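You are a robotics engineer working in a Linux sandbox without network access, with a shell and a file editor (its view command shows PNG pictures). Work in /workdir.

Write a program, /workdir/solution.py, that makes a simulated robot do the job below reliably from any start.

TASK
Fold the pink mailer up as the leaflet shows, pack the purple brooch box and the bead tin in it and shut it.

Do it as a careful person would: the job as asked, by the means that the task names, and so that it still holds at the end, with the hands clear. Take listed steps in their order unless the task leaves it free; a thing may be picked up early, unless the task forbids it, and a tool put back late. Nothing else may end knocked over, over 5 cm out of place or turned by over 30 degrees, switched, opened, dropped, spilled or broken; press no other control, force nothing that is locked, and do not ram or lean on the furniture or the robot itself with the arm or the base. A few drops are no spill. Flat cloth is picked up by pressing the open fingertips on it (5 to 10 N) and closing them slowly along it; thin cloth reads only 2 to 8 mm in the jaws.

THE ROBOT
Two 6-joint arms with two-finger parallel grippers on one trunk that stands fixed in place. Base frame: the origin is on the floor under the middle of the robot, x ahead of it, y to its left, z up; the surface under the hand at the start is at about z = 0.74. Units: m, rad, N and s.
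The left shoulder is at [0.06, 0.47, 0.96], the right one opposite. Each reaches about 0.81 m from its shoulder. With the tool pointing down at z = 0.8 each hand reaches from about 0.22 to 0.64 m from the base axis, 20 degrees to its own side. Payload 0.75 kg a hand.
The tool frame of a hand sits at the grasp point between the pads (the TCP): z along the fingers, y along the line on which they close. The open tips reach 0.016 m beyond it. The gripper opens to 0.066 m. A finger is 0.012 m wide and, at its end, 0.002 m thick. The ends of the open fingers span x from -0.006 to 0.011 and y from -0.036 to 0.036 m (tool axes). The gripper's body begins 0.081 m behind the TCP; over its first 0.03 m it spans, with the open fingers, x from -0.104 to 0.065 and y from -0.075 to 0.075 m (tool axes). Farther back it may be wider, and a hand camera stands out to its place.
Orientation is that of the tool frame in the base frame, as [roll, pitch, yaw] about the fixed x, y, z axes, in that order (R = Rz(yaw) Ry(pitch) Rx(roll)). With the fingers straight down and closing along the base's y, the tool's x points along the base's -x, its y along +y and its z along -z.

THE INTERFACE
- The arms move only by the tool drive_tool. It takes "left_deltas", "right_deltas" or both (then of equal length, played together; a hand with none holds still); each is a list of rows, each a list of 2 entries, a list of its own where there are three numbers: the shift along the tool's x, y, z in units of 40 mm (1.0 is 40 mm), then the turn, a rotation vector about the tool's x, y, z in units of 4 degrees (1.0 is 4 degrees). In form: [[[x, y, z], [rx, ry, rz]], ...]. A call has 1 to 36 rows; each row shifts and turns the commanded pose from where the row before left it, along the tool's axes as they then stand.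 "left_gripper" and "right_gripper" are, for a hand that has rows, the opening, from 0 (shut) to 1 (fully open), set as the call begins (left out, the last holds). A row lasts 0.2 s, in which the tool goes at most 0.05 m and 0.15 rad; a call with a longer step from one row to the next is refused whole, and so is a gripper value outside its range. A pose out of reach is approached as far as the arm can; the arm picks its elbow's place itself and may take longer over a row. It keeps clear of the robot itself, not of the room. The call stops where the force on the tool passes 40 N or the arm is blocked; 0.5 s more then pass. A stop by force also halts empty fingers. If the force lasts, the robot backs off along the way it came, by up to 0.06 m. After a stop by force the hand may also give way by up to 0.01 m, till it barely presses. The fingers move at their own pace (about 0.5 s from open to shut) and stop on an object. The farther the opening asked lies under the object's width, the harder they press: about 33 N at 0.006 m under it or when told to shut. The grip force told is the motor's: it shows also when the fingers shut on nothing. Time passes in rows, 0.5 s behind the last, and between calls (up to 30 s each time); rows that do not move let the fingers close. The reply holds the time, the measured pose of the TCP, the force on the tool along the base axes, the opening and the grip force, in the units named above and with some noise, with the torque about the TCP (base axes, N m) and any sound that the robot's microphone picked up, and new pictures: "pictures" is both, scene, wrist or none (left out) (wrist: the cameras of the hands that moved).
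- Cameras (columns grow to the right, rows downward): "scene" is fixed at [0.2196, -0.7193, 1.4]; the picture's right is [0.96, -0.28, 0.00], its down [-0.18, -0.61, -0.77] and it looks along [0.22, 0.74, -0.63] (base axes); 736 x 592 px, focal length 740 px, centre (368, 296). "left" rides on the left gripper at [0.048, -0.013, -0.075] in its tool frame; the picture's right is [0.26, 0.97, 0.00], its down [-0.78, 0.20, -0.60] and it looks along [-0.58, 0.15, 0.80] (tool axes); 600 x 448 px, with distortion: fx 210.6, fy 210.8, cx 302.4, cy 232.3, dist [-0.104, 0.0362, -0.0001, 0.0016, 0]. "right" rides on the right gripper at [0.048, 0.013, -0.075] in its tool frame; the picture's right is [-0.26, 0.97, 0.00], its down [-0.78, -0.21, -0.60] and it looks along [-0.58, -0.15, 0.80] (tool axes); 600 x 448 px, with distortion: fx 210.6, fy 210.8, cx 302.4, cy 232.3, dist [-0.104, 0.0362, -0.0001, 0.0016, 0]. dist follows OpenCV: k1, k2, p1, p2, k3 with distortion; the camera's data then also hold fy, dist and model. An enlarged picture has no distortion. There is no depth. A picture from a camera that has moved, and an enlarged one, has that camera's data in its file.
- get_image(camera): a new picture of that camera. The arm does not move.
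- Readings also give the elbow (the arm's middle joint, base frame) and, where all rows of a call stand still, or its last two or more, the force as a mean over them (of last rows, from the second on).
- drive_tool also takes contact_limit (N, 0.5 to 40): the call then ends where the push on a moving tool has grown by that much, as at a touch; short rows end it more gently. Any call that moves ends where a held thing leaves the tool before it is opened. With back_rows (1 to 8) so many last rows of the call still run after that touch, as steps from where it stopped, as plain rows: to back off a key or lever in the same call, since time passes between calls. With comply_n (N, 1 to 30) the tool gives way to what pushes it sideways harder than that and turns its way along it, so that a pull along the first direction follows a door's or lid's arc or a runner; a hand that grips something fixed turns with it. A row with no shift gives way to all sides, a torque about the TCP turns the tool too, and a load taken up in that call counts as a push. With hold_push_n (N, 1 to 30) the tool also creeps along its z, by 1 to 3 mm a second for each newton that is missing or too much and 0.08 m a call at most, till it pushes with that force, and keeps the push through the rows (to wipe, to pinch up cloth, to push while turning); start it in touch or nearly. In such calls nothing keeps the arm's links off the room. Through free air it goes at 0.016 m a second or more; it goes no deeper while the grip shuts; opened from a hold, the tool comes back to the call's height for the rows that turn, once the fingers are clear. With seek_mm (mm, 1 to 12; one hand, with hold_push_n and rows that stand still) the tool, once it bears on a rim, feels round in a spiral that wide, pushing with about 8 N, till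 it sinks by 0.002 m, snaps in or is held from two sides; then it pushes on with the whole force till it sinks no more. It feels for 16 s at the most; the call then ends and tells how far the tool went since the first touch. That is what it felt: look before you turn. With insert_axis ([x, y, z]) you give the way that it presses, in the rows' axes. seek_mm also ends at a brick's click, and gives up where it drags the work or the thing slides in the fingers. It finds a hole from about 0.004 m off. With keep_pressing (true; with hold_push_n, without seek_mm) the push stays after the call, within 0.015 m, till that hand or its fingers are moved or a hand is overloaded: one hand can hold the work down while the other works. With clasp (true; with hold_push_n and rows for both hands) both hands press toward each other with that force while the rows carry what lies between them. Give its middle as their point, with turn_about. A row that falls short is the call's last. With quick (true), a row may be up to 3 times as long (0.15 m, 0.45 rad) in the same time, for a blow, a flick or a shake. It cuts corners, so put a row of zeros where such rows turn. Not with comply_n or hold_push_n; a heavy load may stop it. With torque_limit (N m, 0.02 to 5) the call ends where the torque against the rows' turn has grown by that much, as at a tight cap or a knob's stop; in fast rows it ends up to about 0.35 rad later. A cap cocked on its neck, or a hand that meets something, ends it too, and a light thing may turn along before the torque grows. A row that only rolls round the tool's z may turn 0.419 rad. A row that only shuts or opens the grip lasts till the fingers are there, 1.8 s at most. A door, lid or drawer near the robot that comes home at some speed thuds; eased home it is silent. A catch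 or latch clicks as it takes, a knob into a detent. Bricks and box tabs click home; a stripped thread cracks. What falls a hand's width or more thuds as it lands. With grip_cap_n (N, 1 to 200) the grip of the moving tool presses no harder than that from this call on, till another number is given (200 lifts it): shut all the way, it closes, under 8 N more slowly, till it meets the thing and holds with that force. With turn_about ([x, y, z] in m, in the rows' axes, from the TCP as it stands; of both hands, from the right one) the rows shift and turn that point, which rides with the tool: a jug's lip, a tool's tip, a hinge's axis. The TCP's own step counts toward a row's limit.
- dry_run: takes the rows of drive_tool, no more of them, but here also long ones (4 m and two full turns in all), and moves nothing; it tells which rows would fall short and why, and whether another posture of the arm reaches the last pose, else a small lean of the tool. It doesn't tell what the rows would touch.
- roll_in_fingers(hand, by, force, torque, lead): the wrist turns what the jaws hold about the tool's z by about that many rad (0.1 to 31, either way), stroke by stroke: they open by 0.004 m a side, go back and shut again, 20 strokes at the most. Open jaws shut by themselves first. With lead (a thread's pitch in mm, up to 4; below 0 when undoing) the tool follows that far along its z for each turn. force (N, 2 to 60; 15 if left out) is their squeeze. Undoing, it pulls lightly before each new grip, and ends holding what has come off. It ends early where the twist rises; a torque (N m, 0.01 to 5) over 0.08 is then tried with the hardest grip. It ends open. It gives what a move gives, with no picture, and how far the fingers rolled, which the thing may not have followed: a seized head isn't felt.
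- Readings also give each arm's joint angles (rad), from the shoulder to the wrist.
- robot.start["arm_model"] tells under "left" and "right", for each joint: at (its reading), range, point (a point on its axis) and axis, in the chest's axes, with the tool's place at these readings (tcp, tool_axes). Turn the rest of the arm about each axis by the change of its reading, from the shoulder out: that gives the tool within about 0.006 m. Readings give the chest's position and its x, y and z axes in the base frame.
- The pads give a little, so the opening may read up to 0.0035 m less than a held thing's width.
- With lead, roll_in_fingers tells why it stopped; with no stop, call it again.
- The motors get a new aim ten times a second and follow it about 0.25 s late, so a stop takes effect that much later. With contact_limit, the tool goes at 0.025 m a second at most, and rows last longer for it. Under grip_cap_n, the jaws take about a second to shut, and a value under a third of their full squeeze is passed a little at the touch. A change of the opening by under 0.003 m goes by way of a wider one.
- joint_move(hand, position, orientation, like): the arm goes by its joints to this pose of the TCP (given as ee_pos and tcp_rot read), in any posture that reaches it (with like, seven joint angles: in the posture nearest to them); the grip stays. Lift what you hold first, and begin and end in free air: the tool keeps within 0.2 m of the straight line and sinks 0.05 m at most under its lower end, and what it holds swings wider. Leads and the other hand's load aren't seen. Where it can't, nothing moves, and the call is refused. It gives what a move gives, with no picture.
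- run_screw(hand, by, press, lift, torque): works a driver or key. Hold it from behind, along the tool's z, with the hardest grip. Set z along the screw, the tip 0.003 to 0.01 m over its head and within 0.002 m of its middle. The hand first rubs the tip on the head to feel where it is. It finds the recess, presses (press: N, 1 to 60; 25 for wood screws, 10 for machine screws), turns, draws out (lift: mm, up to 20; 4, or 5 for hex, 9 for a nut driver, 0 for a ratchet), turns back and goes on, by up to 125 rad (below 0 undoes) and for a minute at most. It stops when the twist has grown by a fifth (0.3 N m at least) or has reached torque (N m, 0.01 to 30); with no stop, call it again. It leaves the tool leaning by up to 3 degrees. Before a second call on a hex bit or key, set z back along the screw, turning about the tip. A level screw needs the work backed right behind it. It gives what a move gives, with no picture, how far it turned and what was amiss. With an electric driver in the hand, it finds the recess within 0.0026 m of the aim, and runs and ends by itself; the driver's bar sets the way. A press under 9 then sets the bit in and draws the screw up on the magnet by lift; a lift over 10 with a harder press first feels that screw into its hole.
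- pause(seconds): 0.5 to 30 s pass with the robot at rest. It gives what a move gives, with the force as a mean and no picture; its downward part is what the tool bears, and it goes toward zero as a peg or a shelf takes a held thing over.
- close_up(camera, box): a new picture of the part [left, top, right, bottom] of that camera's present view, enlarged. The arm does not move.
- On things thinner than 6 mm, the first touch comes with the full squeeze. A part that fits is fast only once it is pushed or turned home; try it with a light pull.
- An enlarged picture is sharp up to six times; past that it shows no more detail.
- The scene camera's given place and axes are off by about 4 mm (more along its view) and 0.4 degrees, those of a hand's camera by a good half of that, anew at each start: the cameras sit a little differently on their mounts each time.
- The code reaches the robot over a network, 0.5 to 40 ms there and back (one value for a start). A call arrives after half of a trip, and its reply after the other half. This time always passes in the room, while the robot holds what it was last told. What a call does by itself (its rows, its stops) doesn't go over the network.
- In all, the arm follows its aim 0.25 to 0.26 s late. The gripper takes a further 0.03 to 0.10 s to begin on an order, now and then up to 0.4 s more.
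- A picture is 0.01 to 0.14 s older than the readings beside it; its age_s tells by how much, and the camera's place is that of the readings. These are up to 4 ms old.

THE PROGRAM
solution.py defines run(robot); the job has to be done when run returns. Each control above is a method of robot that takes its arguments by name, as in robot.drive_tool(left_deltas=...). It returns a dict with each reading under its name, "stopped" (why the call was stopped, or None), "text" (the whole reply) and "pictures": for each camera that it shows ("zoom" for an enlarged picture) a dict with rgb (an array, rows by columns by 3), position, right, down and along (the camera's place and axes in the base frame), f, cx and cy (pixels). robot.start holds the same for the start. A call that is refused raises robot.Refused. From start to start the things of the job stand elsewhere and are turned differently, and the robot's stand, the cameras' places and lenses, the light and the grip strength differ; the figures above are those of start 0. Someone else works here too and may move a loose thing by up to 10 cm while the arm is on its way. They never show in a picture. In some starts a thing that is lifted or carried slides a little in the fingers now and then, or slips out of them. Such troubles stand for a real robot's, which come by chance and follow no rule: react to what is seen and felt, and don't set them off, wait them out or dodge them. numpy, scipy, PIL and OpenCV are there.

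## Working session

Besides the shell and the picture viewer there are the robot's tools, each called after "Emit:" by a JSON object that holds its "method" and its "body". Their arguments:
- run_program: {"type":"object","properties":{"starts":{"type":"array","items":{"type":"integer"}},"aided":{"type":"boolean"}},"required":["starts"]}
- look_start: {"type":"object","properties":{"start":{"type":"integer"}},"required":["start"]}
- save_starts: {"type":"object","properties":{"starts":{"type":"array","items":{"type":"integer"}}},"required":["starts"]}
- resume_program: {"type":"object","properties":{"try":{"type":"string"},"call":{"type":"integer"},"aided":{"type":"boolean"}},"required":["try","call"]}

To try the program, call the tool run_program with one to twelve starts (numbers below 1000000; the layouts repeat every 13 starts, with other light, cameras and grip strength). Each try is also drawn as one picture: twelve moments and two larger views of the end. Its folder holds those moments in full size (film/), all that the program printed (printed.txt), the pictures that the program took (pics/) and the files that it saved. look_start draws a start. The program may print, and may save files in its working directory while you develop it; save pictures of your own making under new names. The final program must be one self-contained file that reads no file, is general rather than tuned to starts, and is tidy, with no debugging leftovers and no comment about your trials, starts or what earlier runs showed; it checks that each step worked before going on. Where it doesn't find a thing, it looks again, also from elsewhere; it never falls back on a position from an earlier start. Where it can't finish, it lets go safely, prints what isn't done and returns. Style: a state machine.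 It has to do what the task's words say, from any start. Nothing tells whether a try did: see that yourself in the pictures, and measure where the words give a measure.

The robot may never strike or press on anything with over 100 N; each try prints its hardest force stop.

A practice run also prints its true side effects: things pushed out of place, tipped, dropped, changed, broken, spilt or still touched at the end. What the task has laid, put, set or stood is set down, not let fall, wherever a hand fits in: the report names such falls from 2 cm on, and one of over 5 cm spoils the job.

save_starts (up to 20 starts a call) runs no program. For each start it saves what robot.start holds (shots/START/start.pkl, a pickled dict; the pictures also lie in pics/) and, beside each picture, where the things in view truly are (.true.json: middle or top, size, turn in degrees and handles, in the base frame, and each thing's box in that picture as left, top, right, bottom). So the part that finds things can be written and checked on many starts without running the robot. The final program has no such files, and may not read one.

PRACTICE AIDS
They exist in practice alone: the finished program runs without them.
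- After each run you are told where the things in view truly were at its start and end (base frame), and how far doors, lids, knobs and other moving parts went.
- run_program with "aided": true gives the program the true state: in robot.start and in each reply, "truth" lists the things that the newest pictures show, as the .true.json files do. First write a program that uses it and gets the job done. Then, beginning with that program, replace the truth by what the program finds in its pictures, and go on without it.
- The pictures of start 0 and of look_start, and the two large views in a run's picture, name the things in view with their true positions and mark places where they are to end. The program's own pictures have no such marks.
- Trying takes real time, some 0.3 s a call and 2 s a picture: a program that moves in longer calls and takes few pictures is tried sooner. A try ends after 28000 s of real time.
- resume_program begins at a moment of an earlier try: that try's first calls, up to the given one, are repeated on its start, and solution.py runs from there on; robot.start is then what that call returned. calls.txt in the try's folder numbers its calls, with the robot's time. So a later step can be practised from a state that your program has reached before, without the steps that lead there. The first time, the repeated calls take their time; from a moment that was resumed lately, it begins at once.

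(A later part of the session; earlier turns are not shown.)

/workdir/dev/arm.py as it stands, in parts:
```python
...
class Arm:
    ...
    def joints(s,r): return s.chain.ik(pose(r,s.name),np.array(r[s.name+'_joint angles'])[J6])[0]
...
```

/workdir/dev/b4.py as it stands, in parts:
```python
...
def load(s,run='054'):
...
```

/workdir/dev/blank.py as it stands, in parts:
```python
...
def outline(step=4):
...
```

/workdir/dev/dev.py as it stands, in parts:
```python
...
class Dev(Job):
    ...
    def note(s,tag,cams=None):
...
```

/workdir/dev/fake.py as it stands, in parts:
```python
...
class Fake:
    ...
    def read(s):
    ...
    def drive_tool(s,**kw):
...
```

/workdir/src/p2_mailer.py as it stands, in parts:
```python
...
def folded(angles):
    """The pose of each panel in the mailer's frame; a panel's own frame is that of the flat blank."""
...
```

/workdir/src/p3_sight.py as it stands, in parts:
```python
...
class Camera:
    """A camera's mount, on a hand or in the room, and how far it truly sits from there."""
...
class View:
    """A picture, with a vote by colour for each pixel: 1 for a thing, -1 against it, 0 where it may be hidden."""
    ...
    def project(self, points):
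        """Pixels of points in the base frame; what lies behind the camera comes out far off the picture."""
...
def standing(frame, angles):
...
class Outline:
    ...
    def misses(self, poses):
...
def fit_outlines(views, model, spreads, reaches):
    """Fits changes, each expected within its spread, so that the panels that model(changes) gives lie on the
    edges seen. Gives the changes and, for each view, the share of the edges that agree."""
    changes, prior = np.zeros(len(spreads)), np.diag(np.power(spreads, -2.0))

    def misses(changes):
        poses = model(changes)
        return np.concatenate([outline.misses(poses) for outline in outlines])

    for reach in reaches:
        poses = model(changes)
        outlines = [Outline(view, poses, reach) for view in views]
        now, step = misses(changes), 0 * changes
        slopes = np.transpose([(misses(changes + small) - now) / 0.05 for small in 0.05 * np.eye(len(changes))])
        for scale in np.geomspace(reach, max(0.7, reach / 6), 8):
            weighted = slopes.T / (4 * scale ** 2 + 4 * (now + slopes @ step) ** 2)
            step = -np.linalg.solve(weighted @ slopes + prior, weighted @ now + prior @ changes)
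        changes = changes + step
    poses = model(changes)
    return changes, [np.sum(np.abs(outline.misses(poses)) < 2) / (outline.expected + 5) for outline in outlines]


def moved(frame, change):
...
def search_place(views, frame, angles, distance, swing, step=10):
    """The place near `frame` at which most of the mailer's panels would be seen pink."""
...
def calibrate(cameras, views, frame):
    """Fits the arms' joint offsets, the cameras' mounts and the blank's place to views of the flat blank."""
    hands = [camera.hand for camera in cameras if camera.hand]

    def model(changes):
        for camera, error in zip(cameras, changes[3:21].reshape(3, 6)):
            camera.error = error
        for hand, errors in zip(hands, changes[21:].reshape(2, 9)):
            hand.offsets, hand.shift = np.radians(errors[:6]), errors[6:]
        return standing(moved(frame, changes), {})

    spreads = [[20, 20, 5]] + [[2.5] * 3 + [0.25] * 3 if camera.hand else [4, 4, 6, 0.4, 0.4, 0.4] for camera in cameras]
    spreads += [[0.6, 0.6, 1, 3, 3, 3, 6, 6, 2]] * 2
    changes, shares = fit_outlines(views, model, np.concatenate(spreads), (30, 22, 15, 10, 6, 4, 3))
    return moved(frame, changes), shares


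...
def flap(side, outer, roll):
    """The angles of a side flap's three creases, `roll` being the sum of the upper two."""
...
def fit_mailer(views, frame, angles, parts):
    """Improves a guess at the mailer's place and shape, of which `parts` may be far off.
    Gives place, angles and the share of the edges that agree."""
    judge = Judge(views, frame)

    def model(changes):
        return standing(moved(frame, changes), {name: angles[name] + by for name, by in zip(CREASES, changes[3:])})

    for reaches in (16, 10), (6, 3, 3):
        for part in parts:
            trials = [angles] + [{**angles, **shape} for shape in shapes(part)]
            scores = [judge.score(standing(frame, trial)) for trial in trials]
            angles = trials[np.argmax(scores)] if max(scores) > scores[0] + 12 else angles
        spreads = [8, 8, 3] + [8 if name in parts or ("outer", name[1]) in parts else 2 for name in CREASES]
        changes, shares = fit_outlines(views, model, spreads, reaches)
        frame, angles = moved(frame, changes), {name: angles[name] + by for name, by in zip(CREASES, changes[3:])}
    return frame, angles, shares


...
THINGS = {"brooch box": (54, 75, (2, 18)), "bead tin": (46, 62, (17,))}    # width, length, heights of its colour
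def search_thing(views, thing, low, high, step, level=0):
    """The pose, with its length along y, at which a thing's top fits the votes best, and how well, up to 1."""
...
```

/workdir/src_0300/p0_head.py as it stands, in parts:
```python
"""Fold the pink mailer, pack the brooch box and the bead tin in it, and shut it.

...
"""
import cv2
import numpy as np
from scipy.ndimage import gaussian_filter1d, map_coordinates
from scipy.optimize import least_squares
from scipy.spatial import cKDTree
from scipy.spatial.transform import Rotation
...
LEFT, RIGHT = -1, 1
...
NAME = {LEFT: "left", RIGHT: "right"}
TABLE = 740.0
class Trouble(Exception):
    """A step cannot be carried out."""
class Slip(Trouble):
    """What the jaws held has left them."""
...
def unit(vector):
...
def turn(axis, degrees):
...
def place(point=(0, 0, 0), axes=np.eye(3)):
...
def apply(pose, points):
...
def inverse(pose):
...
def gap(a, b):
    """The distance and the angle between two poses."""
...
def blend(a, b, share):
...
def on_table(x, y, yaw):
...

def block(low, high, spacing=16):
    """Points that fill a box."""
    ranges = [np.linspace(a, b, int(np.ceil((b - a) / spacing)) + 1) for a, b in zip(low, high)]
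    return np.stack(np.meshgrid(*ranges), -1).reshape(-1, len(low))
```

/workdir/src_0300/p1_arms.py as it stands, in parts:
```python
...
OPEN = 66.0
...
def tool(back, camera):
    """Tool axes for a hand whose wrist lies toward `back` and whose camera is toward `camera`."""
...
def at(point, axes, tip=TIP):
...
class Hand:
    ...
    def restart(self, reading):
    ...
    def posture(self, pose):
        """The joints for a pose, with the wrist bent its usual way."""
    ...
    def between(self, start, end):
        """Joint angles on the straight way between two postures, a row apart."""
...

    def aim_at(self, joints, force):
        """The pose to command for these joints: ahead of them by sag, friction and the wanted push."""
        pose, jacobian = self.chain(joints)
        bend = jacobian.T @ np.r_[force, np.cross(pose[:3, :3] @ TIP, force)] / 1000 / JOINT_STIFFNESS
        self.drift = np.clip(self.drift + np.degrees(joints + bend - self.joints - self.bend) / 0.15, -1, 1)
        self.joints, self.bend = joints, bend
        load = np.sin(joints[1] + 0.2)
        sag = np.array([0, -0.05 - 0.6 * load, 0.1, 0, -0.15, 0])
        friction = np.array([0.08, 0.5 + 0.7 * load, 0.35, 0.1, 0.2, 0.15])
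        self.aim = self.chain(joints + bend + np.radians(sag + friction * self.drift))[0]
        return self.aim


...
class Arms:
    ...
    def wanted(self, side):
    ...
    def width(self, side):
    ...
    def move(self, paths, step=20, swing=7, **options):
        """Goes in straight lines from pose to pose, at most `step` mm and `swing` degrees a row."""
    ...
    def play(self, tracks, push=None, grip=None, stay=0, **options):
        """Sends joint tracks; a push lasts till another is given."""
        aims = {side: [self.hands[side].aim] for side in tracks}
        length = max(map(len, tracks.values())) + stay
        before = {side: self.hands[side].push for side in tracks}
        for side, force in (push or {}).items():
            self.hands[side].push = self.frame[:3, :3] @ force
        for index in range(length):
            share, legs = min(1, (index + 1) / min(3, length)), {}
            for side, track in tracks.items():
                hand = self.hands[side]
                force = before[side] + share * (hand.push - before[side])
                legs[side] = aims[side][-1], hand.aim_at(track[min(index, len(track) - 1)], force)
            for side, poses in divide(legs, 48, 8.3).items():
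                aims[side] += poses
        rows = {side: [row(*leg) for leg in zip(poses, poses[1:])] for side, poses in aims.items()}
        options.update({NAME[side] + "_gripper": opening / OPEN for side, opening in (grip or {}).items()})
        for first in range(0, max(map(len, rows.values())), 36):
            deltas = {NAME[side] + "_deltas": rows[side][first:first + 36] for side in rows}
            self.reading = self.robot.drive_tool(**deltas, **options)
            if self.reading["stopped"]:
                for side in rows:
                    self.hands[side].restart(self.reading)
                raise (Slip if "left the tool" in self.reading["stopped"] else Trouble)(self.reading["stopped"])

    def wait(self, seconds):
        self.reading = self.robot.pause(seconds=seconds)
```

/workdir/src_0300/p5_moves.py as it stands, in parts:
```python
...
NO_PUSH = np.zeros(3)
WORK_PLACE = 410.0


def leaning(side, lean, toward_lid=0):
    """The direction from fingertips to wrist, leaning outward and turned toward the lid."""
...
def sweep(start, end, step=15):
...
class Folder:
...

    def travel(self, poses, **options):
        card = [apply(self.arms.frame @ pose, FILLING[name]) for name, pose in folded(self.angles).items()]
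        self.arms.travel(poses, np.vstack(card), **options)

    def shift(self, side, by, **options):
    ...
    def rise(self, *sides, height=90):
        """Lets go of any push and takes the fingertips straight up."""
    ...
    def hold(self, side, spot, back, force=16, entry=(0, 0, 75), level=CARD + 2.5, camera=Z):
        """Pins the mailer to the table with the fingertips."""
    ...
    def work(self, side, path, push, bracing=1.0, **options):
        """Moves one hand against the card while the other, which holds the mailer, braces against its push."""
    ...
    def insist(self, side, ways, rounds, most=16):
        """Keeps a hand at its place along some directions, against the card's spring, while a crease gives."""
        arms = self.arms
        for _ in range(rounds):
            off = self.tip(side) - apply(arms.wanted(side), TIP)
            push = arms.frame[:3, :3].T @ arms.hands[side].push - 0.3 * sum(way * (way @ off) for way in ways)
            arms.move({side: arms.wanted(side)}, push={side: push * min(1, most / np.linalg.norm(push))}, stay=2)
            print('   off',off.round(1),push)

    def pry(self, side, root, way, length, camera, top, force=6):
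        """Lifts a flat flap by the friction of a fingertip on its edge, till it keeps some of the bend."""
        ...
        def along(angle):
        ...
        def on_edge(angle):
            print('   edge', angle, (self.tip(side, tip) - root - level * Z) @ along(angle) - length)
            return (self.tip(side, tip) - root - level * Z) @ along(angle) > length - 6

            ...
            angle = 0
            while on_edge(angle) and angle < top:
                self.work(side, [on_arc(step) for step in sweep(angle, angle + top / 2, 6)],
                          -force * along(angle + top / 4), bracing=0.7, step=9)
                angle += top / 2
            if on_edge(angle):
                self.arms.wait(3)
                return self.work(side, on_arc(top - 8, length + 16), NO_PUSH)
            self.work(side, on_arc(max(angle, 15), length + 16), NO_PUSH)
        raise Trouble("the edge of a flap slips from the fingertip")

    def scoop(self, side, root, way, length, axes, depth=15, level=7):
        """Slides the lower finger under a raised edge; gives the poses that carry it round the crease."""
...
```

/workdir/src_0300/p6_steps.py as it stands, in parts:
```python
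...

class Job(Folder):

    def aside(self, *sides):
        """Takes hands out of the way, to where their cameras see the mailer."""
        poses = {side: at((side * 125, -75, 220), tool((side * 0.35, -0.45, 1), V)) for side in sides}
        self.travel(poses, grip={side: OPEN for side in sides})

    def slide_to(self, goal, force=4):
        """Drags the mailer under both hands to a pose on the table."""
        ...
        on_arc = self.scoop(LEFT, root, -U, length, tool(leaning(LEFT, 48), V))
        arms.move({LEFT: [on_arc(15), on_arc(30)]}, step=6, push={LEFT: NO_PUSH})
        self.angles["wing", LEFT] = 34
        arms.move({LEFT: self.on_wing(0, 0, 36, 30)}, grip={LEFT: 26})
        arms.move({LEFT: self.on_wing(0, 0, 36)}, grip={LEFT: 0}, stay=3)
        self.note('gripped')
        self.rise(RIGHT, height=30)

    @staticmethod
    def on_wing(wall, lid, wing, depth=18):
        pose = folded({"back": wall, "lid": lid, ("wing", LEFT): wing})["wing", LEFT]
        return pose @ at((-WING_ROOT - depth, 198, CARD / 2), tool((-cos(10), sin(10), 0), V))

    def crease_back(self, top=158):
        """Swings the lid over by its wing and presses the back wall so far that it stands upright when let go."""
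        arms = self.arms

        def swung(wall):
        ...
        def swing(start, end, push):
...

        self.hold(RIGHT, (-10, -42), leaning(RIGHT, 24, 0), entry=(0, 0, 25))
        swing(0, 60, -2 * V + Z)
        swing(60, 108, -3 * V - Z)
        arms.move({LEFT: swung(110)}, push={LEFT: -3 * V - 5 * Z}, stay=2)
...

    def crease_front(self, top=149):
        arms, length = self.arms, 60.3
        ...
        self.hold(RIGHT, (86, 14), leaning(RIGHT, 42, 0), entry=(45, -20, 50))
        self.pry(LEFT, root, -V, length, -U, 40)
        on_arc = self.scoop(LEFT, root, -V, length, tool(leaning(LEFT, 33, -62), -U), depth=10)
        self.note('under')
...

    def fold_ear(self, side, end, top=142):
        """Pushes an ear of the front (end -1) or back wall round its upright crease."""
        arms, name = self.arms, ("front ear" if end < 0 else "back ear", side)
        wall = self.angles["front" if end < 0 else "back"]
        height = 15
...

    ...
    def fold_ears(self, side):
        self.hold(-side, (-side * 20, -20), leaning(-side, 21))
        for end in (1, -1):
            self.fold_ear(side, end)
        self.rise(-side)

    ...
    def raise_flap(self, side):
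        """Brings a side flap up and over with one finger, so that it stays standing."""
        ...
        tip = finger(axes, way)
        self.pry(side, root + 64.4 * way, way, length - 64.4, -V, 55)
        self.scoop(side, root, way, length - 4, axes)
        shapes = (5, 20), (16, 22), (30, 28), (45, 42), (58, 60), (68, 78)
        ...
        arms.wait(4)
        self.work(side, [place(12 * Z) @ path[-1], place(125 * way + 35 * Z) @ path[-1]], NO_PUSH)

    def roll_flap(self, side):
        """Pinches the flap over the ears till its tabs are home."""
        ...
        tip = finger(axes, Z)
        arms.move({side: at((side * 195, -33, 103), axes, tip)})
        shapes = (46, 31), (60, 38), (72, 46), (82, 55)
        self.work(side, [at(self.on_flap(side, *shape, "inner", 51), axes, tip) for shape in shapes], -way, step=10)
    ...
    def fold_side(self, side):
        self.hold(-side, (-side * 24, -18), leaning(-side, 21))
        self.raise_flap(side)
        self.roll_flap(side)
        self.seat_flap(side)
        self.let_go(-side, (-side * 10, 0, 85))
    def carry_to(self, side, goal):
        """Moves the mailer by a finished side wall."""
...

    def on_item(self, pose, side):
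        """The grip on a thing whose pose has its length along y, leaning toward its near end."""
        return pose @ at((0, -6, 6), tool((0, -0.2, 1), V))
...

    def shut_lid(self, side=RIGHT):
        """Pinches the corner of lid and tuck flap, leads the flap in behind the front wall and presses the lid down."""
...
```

```bash
cd /workdir; git init -q . 2>/dev/null; printf 'runs\nshots\npics\nv\nstart0\n__pycache__\n*.pkl\nsrc_0300\n' > .gitignore; git add -A >/dev/null; git -c user.name=a -c user.email=a@b commit -qm vision; mv src/p5_moves.py src/p4_moves.py; python3 - <<'E'
import pickle,numpy as np
st=pickle.load(open('shots/0/start.pkl','rb')); print(np.degrees(st['arm_model']['left']['range']).round().tolist())
E
cat > src/p5_looks.py <<'E'
# ---------------------------------------------------------------- looking

SURVEY = [((125, -40, 190), (0.35, -0.35, 1), V), ((150, 40, 110), leaning(1, 45), V),
          ((150, 100, 90), leaning(1, 40, -30), U), ((150, 130, 110), leaning(1, 25, 20), U),
          ((120, 140, 120), leaning(1, 20, 30), -V), ((150, 20, 100), leaning(1, 48, -12), -V),
          ((130, 20, 130), leaning(1, 12, -50), -V), ((160, 0, 120), leaning(1, 20, -40), U),
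          ((270, -20, 190), (0.2, -0.2, 1), V + U)]    # fingertips, way to the wrist, way to the camera


class Watcher(Folder):
    """Keeps track of the mailer and of the things to pack."""

    def __init__(self, robot):
        super().__init__(robot)
        self.cameras = {side: Camera(NAME[side], robot.start, hand) for side, hand in self.arms.hands.items()}
        self.scene = Camera("scene", robot.start)
        self.views = [View(camera, robot.start["pictures"][camera.name]) for camera in (self.scene, *self.cameras.values())]
        self.whole_scene = self.views[0]

    def view(self, camera):
        return View(camera, self.arms.robot.get_image(camera=camera.name)["pictures"][camera.name])

    def close_view(self):
        """The part of the scene that the mailer can fill, enlarged."""
        room = np.vstack([block((-250, -140, 0), (250, 310, 0), 500), block((-150, -20, 300), (150, 160, 300), 500)])
        pixels = np.clip(self.whole_scene.project(apply(self.arms.frame, room)), 0, self.whole_scene.size)
        box = np.r_[pixels.min(0), pixels.max(0)].astype(int).tolist()
        if min(box[2] - box[0], box[3] - box[1]) < 60:
            return self.view(self.scene)
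        return View(self.scene, self.arms.robot.close_up(camera="scene", box=box)["pictures"]["zoom"])

    def square(self):
        """A frame near the mailer's in which both hands reach well, given in the mailer's."""
        x, y, yaw = coordinates(self.arms.frame)
        return inverse(self.arms.frame) @ on_table(np.clip(x, 290, 440), np.clip(y / 2, -50, 50), np.clip(yaw, -98, -82))

    def survey(self):
        """Finds the flat blank, views it from many sides and calibrates arms and cameras on it."""
        self.arms.frame = search_place(self.views, on_table(340, 50, -90), {}, 220, 60, 20)
        x, y, _ = coordinates(self.arms.frame)
        frame, views = inverse(self.arms.frame) @ on_table(np.clip(x, 290, 340), np.clip(y / 3, -35, 35), -90), []
        for tip, back, camera in SURVEY:
            poses = {side: frame @ at(np.multiply(tip, flip), tool(np.multiply(back, flip), camera * flip))
                     for side in SIDES for flip in [(side, 1, 1)]}
            self.travel(poses, grip={side: OPEN for side in SIDES}, stay=2)
            views += [self.view(camera) for camera in self.cameras.values()]
        self.views = [self.view(self.scene)] + views[-4:]
        views.append(self.close_view())
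        frame = search_place(views[::3], self.arms.frame, {}, 30, 10, 8)
        self.arms.frame, shares = calibrate([self.scene, *self.cameras.values()], views, frame)
        self.note(f'survey {np.round(shares, 2).tolist()}', views)
        if np.sort(shares)[2] < 0.55:
            raise Trouble("the views of the blank do not agree")

    def aside(self, outward=125, height=220):
        """Takes the hands out of the way, to where their cameras see the mailer."""
        poses = {side: self.square() @ at((side * outward, -75, height), tool((side * 0.35, -0.45, 1), V)) for side in SIDES}
        self.travel(poses, grip={side: OPEN for side in SIDES}, stay=1)

    def locked(self, side):
        return self.angles["outer", side] > 80 and self.angles["top", side] + self.angles["inner", side] > 160

    def look(self):
        """Measures the mailer's place and all its creases; where they aren't found, again from elsewhere."""
        loose = [side for side in SIDES if not self.locked(side)]
        parts = ["back", "front"] * (len(loose) == 2) + ["lid", "tuck"]
        parts += [(name, side) for name in ("outer", "wing") for side in SIDES]
        parts += [(name, side) for name in ("back ear", "front ear") for side in loose]
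        for outward, height in (125, 220), (200, 250), (150, 290):
            self.aside(outward, height)
            self.views = [self.close_view()] + [self.view(camera) for camera in self.cameras.values()]
            fits = []
            for distance, swing, step in (0, 0, 8), (40, 12, 8), (140, 40, 14):
                frame = search_place(self.views, self.arms.frame, self.angles, distance, swing, step)
                fits.append(fit_mailer(self.views, frame, self.angles, parts))
                if fits[-1][2] > 0.82:
                    break
            frame, angles, share = max(fits, key=lambda fit: fit[2])
            self.fitted(frame, angles, [fit[2] for fit in fits])
            if share > 0.4:
                self.arms.frame, self.angles = frame, angles
            if share > 0.7:
                return
        raise Trouble("the mailer is not to be seen as it should be")

    def find(self, thing):
        """A thing's pose on the table or in the mailer, from the last views or else from new ones."""
        for outward in None, 280, 380, 200:
            if outward:
                self.aside(outward, 250)
                self.views = [self.view(camera) for camera in (self.scene, *self.cameras.values())]
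            pose, score = search_thing(self.views, thing, (190, -520), (600, 640), 3)
            if score > 0.42:
                return pose
        raise Trouble(f"the {thing} is not to be seen")
E
python3 - <<'E'
p='/workdir/src/p0_head.py'; s=open(p).read()
s=s.replace('''def block(''','''def coordinates(frame):
    return frame[0, 3], frame[1, 3], np.degrees(np.arctan2(frame[1, 0], frame[0, 0]))


def block(''').replace("import cv2\n","from collections import Counter\nfrom enum import Enum\n\nimport cv2\n").replace("from scipy.ndimage import gaussian_filter1d, map_coordinates\nfrom scipy.optimize import least_squares\n","from scipy.ndimage import gaussian_filter1d\n")
open(p,'w').write(s)
p='/workdir/src/p3_sight.py'; s=open(p).read()
s=s.replace("""    return changes, [np.sum(np.abs(outline.misses(poses)) < 2) / (outline.expected + 5) for outline in outlines]""",
"""    return changes, np.array([(np.sum(np.abs(outline.misses(poses)) < 2), outline.expected) for outline in outlines]).T""")
s=s.replace("Gives the changes and, for each view, the share of the edges that agree.","Gives the changes and, by view, how many edge points agree and how many should.")
s=s.replace("""    changes, shares = fit_outlines(views, model, np.concatenate(spreads), (30, 22, 15, 10, 6, 4, 3))
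    return moved(frame, changes), shares""","""    changes, (agreeing, expected) = fit_outlines(views, model, np.concatenate(spreads), (30, 22, 15, 10, 6, 4, 3))
    return moved(frame, changes), agreeing / (expected + 5)""")
s=s.replace("changes, shares = fit_outlines(views, model, spreads, reaches)","changes, (agreeing, expected) = fit_outlines(views, model, spreads, reaches)").replace("return frame, angles, shares","return frame, angles, agreeing.sum() / (expected.sum() + 10)").replace("scores[0] + 12","scores[0] + 20")
open(p,'w').write(s)

p='/workdir/src/p1_arms.py'; s=open(p).read()
s=s.replace("""            self.reading = self.robot.drive_tool(**deltas, **options)
            if self.reading["stopped"]:
                for side in rows:
                    self.hands[side].restart(self.reading)
                raise (Slip if "left the tool" in self.reading["stopped"] else Trouble)(self.reading["stopped"])
""","""            try:
                self.reading = self.robot.drive_tool(**deltas, **options)
                stopped = self.reading["stopped"]
            except self.robot.Refused as refusal:
                stopped = str(refusal)
            if stopped:
                for side in rows:
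                    self.hands[side].restart(self.reading)
                raise (Slip if "left the tool" in stopped else Trouble)(stopped)
""")
open(p,'w').write(s)

p='/workdir/src/p4_moves.py'; s=open(p).read()
s=s.replace("WORK_PLACE = 410.0\n","").replace("            print('   off',off.round(1),push)\n","").replace("            print('   edge', angle, (self.tip(side, tip) - root - level * Z) @ along(angle) - length)\n","")
s=s.replace("""            self.work(side, on_arc(max(angle, 15), length + 16), NO_PUSH)
""","""            self.note(f'pry slipped at {angle}')
            self.work(side, on_arc(max(angle, 15), length + 16), NO_PUSH)
""")
open(p,'w').write(s)

p='/workdir/src/p6_steps.py'; s=open(p).read()
a=s.index("class Job(Folder):"); b=s.index("    @staticmethod\n    def on_wing")
s=s[:a]+'''class Job(Watcher):

    def slide_to(self, goal, force=4):
        """Drags the mailer under both hands to a pose on the table."""
        arms = self.arms
        spots = [(190, 0), (190, 45)] + [(135, 90), (120, 198)] * (self.angles["back"] < 10)
        for side in SIDES:
            mirrored_spots = [(side * u, v) for u, v in spots]
            spot = max(mirrored_spots, key=lambda spot: min(268, apply(arms.frame, (*spot, 0))[0]))
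            self.hold(side, spot, leaning(side, 8, 20), force)
        start, held = arms.frame, {side: arms.wanted(side) for side in SIDES}
        paths = {side: [inverse(start) @ blend(start, goal, share) @ held[side] for share in sweep(0, 1, 0.25)]
                 for side in SIDES}
        push = {side: force * (0.55 * unit(paths[side][-1][:3, 3] - held[side][:3, 3]) - Z) for side in SIDES}
        arms.move(paths, step=7, swing=2, push=push, stay=1)
        arms.frame = goal
        self.note('slid')
        self.rise(*SIDES)

    def take_wing(self):
        """Gets the jaws round the lid's left wing."""
        arms, root, length = self.arms, np.array([-WING_ROOT, 198, 0]), WING_TIP - WING_ROOT
        shape = self.angles["back"], self.angles["lid"], self.angles["wing", LEFT]
        if shape[0] > 20:
            self.travel({LEFT: self.on_wing(*shape, 95)}, grip={LEFT: 44})
            arms.move({LEFT: self.on_wing(*shape)})
            arms.move({LEFT: self.on_wing(*shape)}, grip={LEFT: 0}, stay=3)
        else:
            self.hold(RIGHT, (60, 198), leaning(RIGHT, 35))
            if shape[2] < 16:
                self.pry(LEFT, root, -U, length, -V, 40)
                self.rise(LEFT, height=60)
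            on_arc = self.scoop(LEFT, root, -U, length, tool(leaning(LEFT, 48), V))
            arms.move({LEFT: [on_arc(15), on_arc(30)]}, step=6, push={LEFT: NO_PUSH})
            self.angles["wing", LEFT] = 34
            arms.move({LEFT: self.on_wing(0, 0, 36, 30)}, grip={LEFT: 26})
            arms.move({LEFT: self.on_wing(0, 0, 36)}, grip={LEFT: 0}, stay=3)
            self.rise(RIGHT, height=30)
        self.note('gripped')
        if not 1.1 < arms.width(LEFT) < 5:
            raise Trouble("the wing is not between the jaws")

'''+s[b:]
s=s.replace("""        swing(0, 60, -2 * V + Z)
""","""        swing(min(self.angles["back"], 59), 60, -2 * V + Z)
""")
s=s.replace("""        self.pry(LEFT, root, -V, length, -U, 40)
""","""        if self.angles["front"] < 16:
            self.pry(LEFT, root, -V, length, -U, 40)
""")
s=s.replace("""        for end in (1, -1):
            self.fold_ear(side, end)
""","""        for end, name in (1, "back ear"), (-1, "front ear"):
            if self.angles[name, side] < EAR_IN:
                self.fold_ear(side, end)
""")
s=s.replace("""        self.pry(side, root + 64.4 * way, way, length - 64.4, -V, 55)
""","""        if apply(folded(self.angles)["inner", side], (side * INNER_TIP, 0, 0))[2] < 16:
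            self.pry(side, root + 64.4 * way, way, length - 64.4, -V, 55)
""")
s=s.replace("""        arms.move({side: at((side * 195, -33, 103), axes, tip)})
""","""        self.travel({side: at((side * 195, -33, 103), axes, tip)}, grip={side: OPEN})
""")
s=s.replace("""        self.work(side, [place(12 * Z) @ path[-1], place(125 * way + 35 * Z) @ path[-1]], NO_PUSH)
""","""        self.work(side, [place(12 * Z) @ path[-1], place(125 * way + 35 * Z) @ path[-1]], NO_PUSH)
        self.angles.update(flap(side, 42, 60))
""")
s=s.replace("""        self.raise_flap(side)
        self.roll_flap(side)
""","""        if self.angles["outer", side] < 30:
            self.raise_flap(side)
            self.note('raised')
        self.roll_flap(side)
""")
s=s.replace("class Job(Watcher):","EAR_IN = 66\n\n\nclass Job(Watcher):")
a=s.index("\n    def on_item("); b=s.index("    def shut_lid(")
s=s[:a]+'''    def grip_on(self, side, pose, leans):
        """The grip on a thing, in the thing's frame, that leaves the hand the most room and freedom."""
        hand, obstacles = self.arms.hands[side], cKDTree(self.card())

        def merit(grip):
            try:
                postures = [hand.posture(place(height * Z) @ pose @ grip) for height in (25, HOVER)]
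            except Trouble:
                return -np.inf
            return min(hand.room(postures[0], obstacles), *map(hand.freedom, postures)) - 10 * abs(grip[1, 2])

        grips = [place(axes=turn(Z, flip)) @ at((0, -30 * lean, 6), tool((0, -lean, 1), V)) for lean in leans for flip in (0, 180)]
        return max(grips, key=merit)

    def pick(self, thing, leans=(0.2,)):
        """Looks at a thing from straight above and lifts it a little; gives the hand's side and its grip."""
        arms, pose = self.arms, self.find(thing)
        for _ in range(4):
            side = RIGHT if pose[1, 3] < 0 else LEFT
            grip = self.grip_on(side, pose, leans)
            self.travel({side: place(HOVER * Z) @ inverse(arms.frame) @ pose @ grip}, grip={side: OPEN}, stay=1)
            self.views, expected = [self.view(self.cameras[side])], pose
            pose = self.find(thing)
            pose, score = search_thing(self.views, thing, pose[:2, 3] - 8, pose[:2, 3] + 8, 1, pose[2, 3] - TABLE)
            pose = min(pose, pose @ place(axes=turn(Z, 180)), key=lambda pose: gap(pose, expected)[1])
            self.note(f'hover {thing} {np.round(coordinates(pose))} {score:.2f}', self.views)
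            if max(gap(pose, expected)) < 14 and score > 0.45:
                break
        else:
            raise Trouble(f"the {thing} does not stay where it is seen")
        held = inverse(arms.frame) @ pose @ grip
        arms.move({side: [place(35 * Z) @ held, held]}, step=15, stay=1)
        arms.move({side: held}, grip={side: 0}, stay=4)
        self.check_load(side, thing)
        self.load = side
        self.shift(side, 14 * Z, step=7)
        return side, grip

    def check_load(self, side, thing):
        if abs(self.arms.width(side) - THINGS[thing][0] + 2) > 5:
            raise Slip(f"the {thing} is not square between the jaws")

    def set_down(self, side, pose):
        """Lowers what a hand holds the last few millimetres and opens the jaws a little."""
        arms = self.arms
        arms.move({side: place(-Z) @ pose}, step=4, push={side: -3 * Z}, stay=1)
        arms.move({side: place(-Z) @ pose}, grip={side: min(OPEN, arms.width(side) + 10)}, push={side: NO_PUSH}, stay=3)
        self.load = None

    def park(self, thing):
        """Sets a thing down beside the room that the folding needs."""
        side, grip = self.pick(thing, (0.2, 0.4, 0, -0.2))
        card, hand = cKDTree(self.card()), self.arms.hands[side]
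        spot = max(((400, -side * y, TABLE) for y in (395, 440, 490)), key=lambda spot: min(card.query(spot)[0], 105))
        start, end = self.arms.wanted(side), inverse(self.arms.frame) @ place(spot, turn(Z, 90)) @ grip
        track = hand.between(hand.joints, hand.posture(self.arms.frame @ place(14 * Z) @ end))
        poses = [inverse(self.arms.frame) @ hand.pose(joints) for joints in track]
        self.arms.move({side: [place((start[2, 3] - pose[2, 3]) * Z) @ pose for pose in poses]}, step=25)
        self.check_load(side, thing)
        self.set_down(side, end)
        self.rise(side, height=70)

    def pack(self, thing):
        arms = self.arms
        side, grip = self.pick(thing)
        end = place((*SLOTS[thing], CARD)) @ at((0, -6, 6), tool((0, -0.2, 1), V))
        self.rise(side, height=35)
        self.travel({side: place((side * 150 - end[0, 3] / 2, -60, 75)) @ end})
        self.check_load(side, thing)
        arms.move({side: [place((0, -25, 80)) @ end, place((0, -6, 50)) @ end, place(8 * Z) @ end]}, step=18)
        self.check_load(side, thing)
        self.set_down(side, end)
        self.note('set')
        arms.move({side: [place((0, -6, 50)) @ end, place((0, -30, 95)) @ end]})
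        self.set_in.add(thing)

'''+s[b:]
s=s.replace("EAR_IN = 66\n","EAR_IN = 66\nHOVER = 110\nSLOTS = {\"brooch box\": (-29, -4), \"bead tin\": (33, -4)}\n")
s=s.replace("class Job(Watcher):\n","""class Job(Watcher):

    def __init__(self, robot):
        super().__init__(robot)
        self.load = None
        self.set_in = set()
""")
open(p,'w').write(s)

p='/workdir/src/p4_moves.py'; s=open(p).read()
s=s.replace("""    def travel(self, poses, **options):
        card = [apply(self.arms.frame @ pose, FILLING[name]) for name, pose in folded(self.angles).items()]
        self.arms.travel(poses, np.vstack(card), **options)
""","""    def card(self):
        return np.vstack([apply(pose, FILLING[name]) for name, pose in standing(self.arms.frame, self.angles).items()])

    def travel(self, poses, **options):
        self.arms.travel(poses, self.card(), **options)
""")
open(p,'w').write(s)
p='/workdir/src/p1_arms.py'; s=open(p).read()
s=s.replace("""    def aim_at(""","""    def freedom(self, joints):
        \"\"\"The degrees to the nearest joint limit or to a straight wrist.\"\"\"
        return np.degrees(min(np.abs(joints[:, None] - self.limits).min(), abs(joints[4])))

    def aim_at(""")
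open(p,'w').write(s)
E
cat > src/p7_machine.py <<'E'
# ---------------------------------------------------------------- the state machine

class State(Enum):
    SURVEY = "find the blank"
    CLEAR = "move the things clear of the blank"
    SLIDE = "slide the mailer into reach"
    BACK_WALL = "raise the back wall"
    FRONT_WALL = "raise the front wall"
    EARS = "fold the ears in"
    SIDE_WALL = "roll the side walls over the ears"
    CARRY = "set the mailer straight"
    WINGS = "bend the lid's wings"
    WING = "crease the lid's wings"
    TUCK = "bend the tuck flap"
    PACK = "pack the brooch box and the bead tin"
    SHUT = "shut the lid"
    DONE = "done"


class Machine(Job):
    """Each state does one step; then the mailer is looked at, and what is seen decides the next state."""

    TRIES = 5

    def __init__(self, robot):
        super().__init__(robot)
        self.actions = {
            State.SURVEY: self.survey, State.CLEAR: self.park, State.SLIDE: lambda x: self.slide_to(on_table(x, 0, -90)),
            State.BACK_WALL: self.raise_back, State.FRONT_WALL: self.crease_front, State.EARS: self.fold_ears,
            State.SIDE_WALL: self.fold_side, State.CARRY: lambda x: self.carry_to(RIGHT, on_table(x, 0, -90)),
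            State.WINGS: self.bend_wings, State.WING: self.crease_wing, State.TUCK: self.bend_tuck,
            State.PACK: self.pack, State.SHUT: self.shut_lid}
        self.tries = Counter()

    def misplaced(self, x, leeway):
        return np.any(np.abs(np.subtract(coordinates(self.arms.frame), (x, 0, -90))) > (leeway, 25, 7))

    def in_the_way(self, thing):
        pose, score = search_thing(self.views, thing, (190, -420), (600, 520), 3)
        near = abs(pose[1, 3]) < 335 or cKDTree(self.card()).query(pose[:3, 3])[0] < 70
        return score > 0.42 and near

    def packed(self, thing):
        middle = self.arms.frame[:2, 3]
        pose, score = search_thing(self.views, thing, middle - 70, middle + 70, 2, CARD)
        inside = np.all(np.abs(apply(inverse(self.arms.frame), pose[:3, 3])[:2]) < (70, 40))
        self.note(f'packed {thing} {apply(inverse(self.arms.frame), pose[:3, 3]).round()} {score:.2f}', [])
        return thing in self.set_in and inside and score > 0.3

    def next_state(self):
        """The first step that is still to be done, with what it is to be done to."""
        angles, loose = self.angles, [side for side in SIDES if not self.locked(side)]
        if loose:
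            for thing in filter(self.in_the_way, THINGS):
                return State.CLEAR, thing
        if len(loose) == 2:
            if angles["back"] < 72:
                return (State.SLIDE, 298) if self.misplaced(298, 14) else (State.BACK_WALL,)
            if angles["front"] < 70:
                return (State.SLIDE, 425) if self.misplaced(420, 20) else (State.FRONT_WALL,)
        for side in loose:
            if min(angles["back ear", side], angles["front ear", side]) < EAR_IN and angles["outer", side] < 30:
                return State.EARS, side
        for side in loose:
            return State.SIDE_WALL, side
        if angles["lid"] > 84 and len(self.set_in) == len(THINGS):
            return State.DONE,
        if self.misplaced(380, 25):
            return State.CARRY, 380
        if min(angles["wing", side] for side in SIDES) < 30:
            return State.WINGS,
        for side in SIDES:
            if angles["wing", side] < 80:
                return State.WING, side
        if angles["tuck"] < 38:
            return State.TUCK,
        for thing in THINGS:
            if not self.packed(thing):
                return State.PACK, thing
        return State.SHUT,

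    def release(self):
        """Sets down what is carried, lets go of the card and draws both hands back."""
        arms = self.arms
        if self.load and arms.width(self.load) > 30:
            self.set_down(self.load, place((8 - self.tip(self.load)[2]) * Z) @ arms.wanted(self.load))
        self.load = None
        for side in sorted(SIDES, key=lambda side: arms.hands[side].push[2], reverse=True):
            opening = min(OPEN, arms.width(side) + 25) if arms.width(side) > 1 else 0
            for back in 0, 45, 45:
                try:
                    arms.move({side: arms.wanted(side) @ place(-back * Z)}, grip={side: opening}, push={side: NO_PUSH}, stay=1)
                except Trouble as trouble:
                    print(f"While drawing back: {trouble}.")

    def run(self, step=(State.SURVEY,)):
        while step[0] is not State.DONE:
            self.entered(step)
            self.tries[step] += 1
            if self.tries[step] > self.TRIES:
                raise Trouble(f"I could not {step[0].value}")
            try:
                self.actions[step[0]](*step[1:])
            except Trouble as trouble:
                print(f"Trying to {step[0].value}: {trouble}.")
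                self.release()
                if step[0] is State.SURVEY:
                    continue
            self.look()
            step = self.next_state()


def run(robot):
    machine = Machine(robot)
    try:
        machine.run()
        print("The mailer is folded, packed and shut.")
    except Trouble as trouble:
        machine.release()
        print(f"The job is not finished: {trouble}.")
E
python3 - <<'E'
p='/workdir/src/p6_steps.py'; s=open(p).read()
s=s.replace("""    def crease_front(""","""    def raise_back(self):
        self.take_wing()
        self.crease_back()

    def crease_front(""")
open(p,'w').write(s)
E
```

```text
[[-175.0, 175.0], [-104.0, 70.0], [0.0, 0.0], [2.0, 178.0], [-175.0, 175.0], [-105.0, 126.0], [-175.0, 175.0]]bash: git: command not found
bash: git: command not found
```

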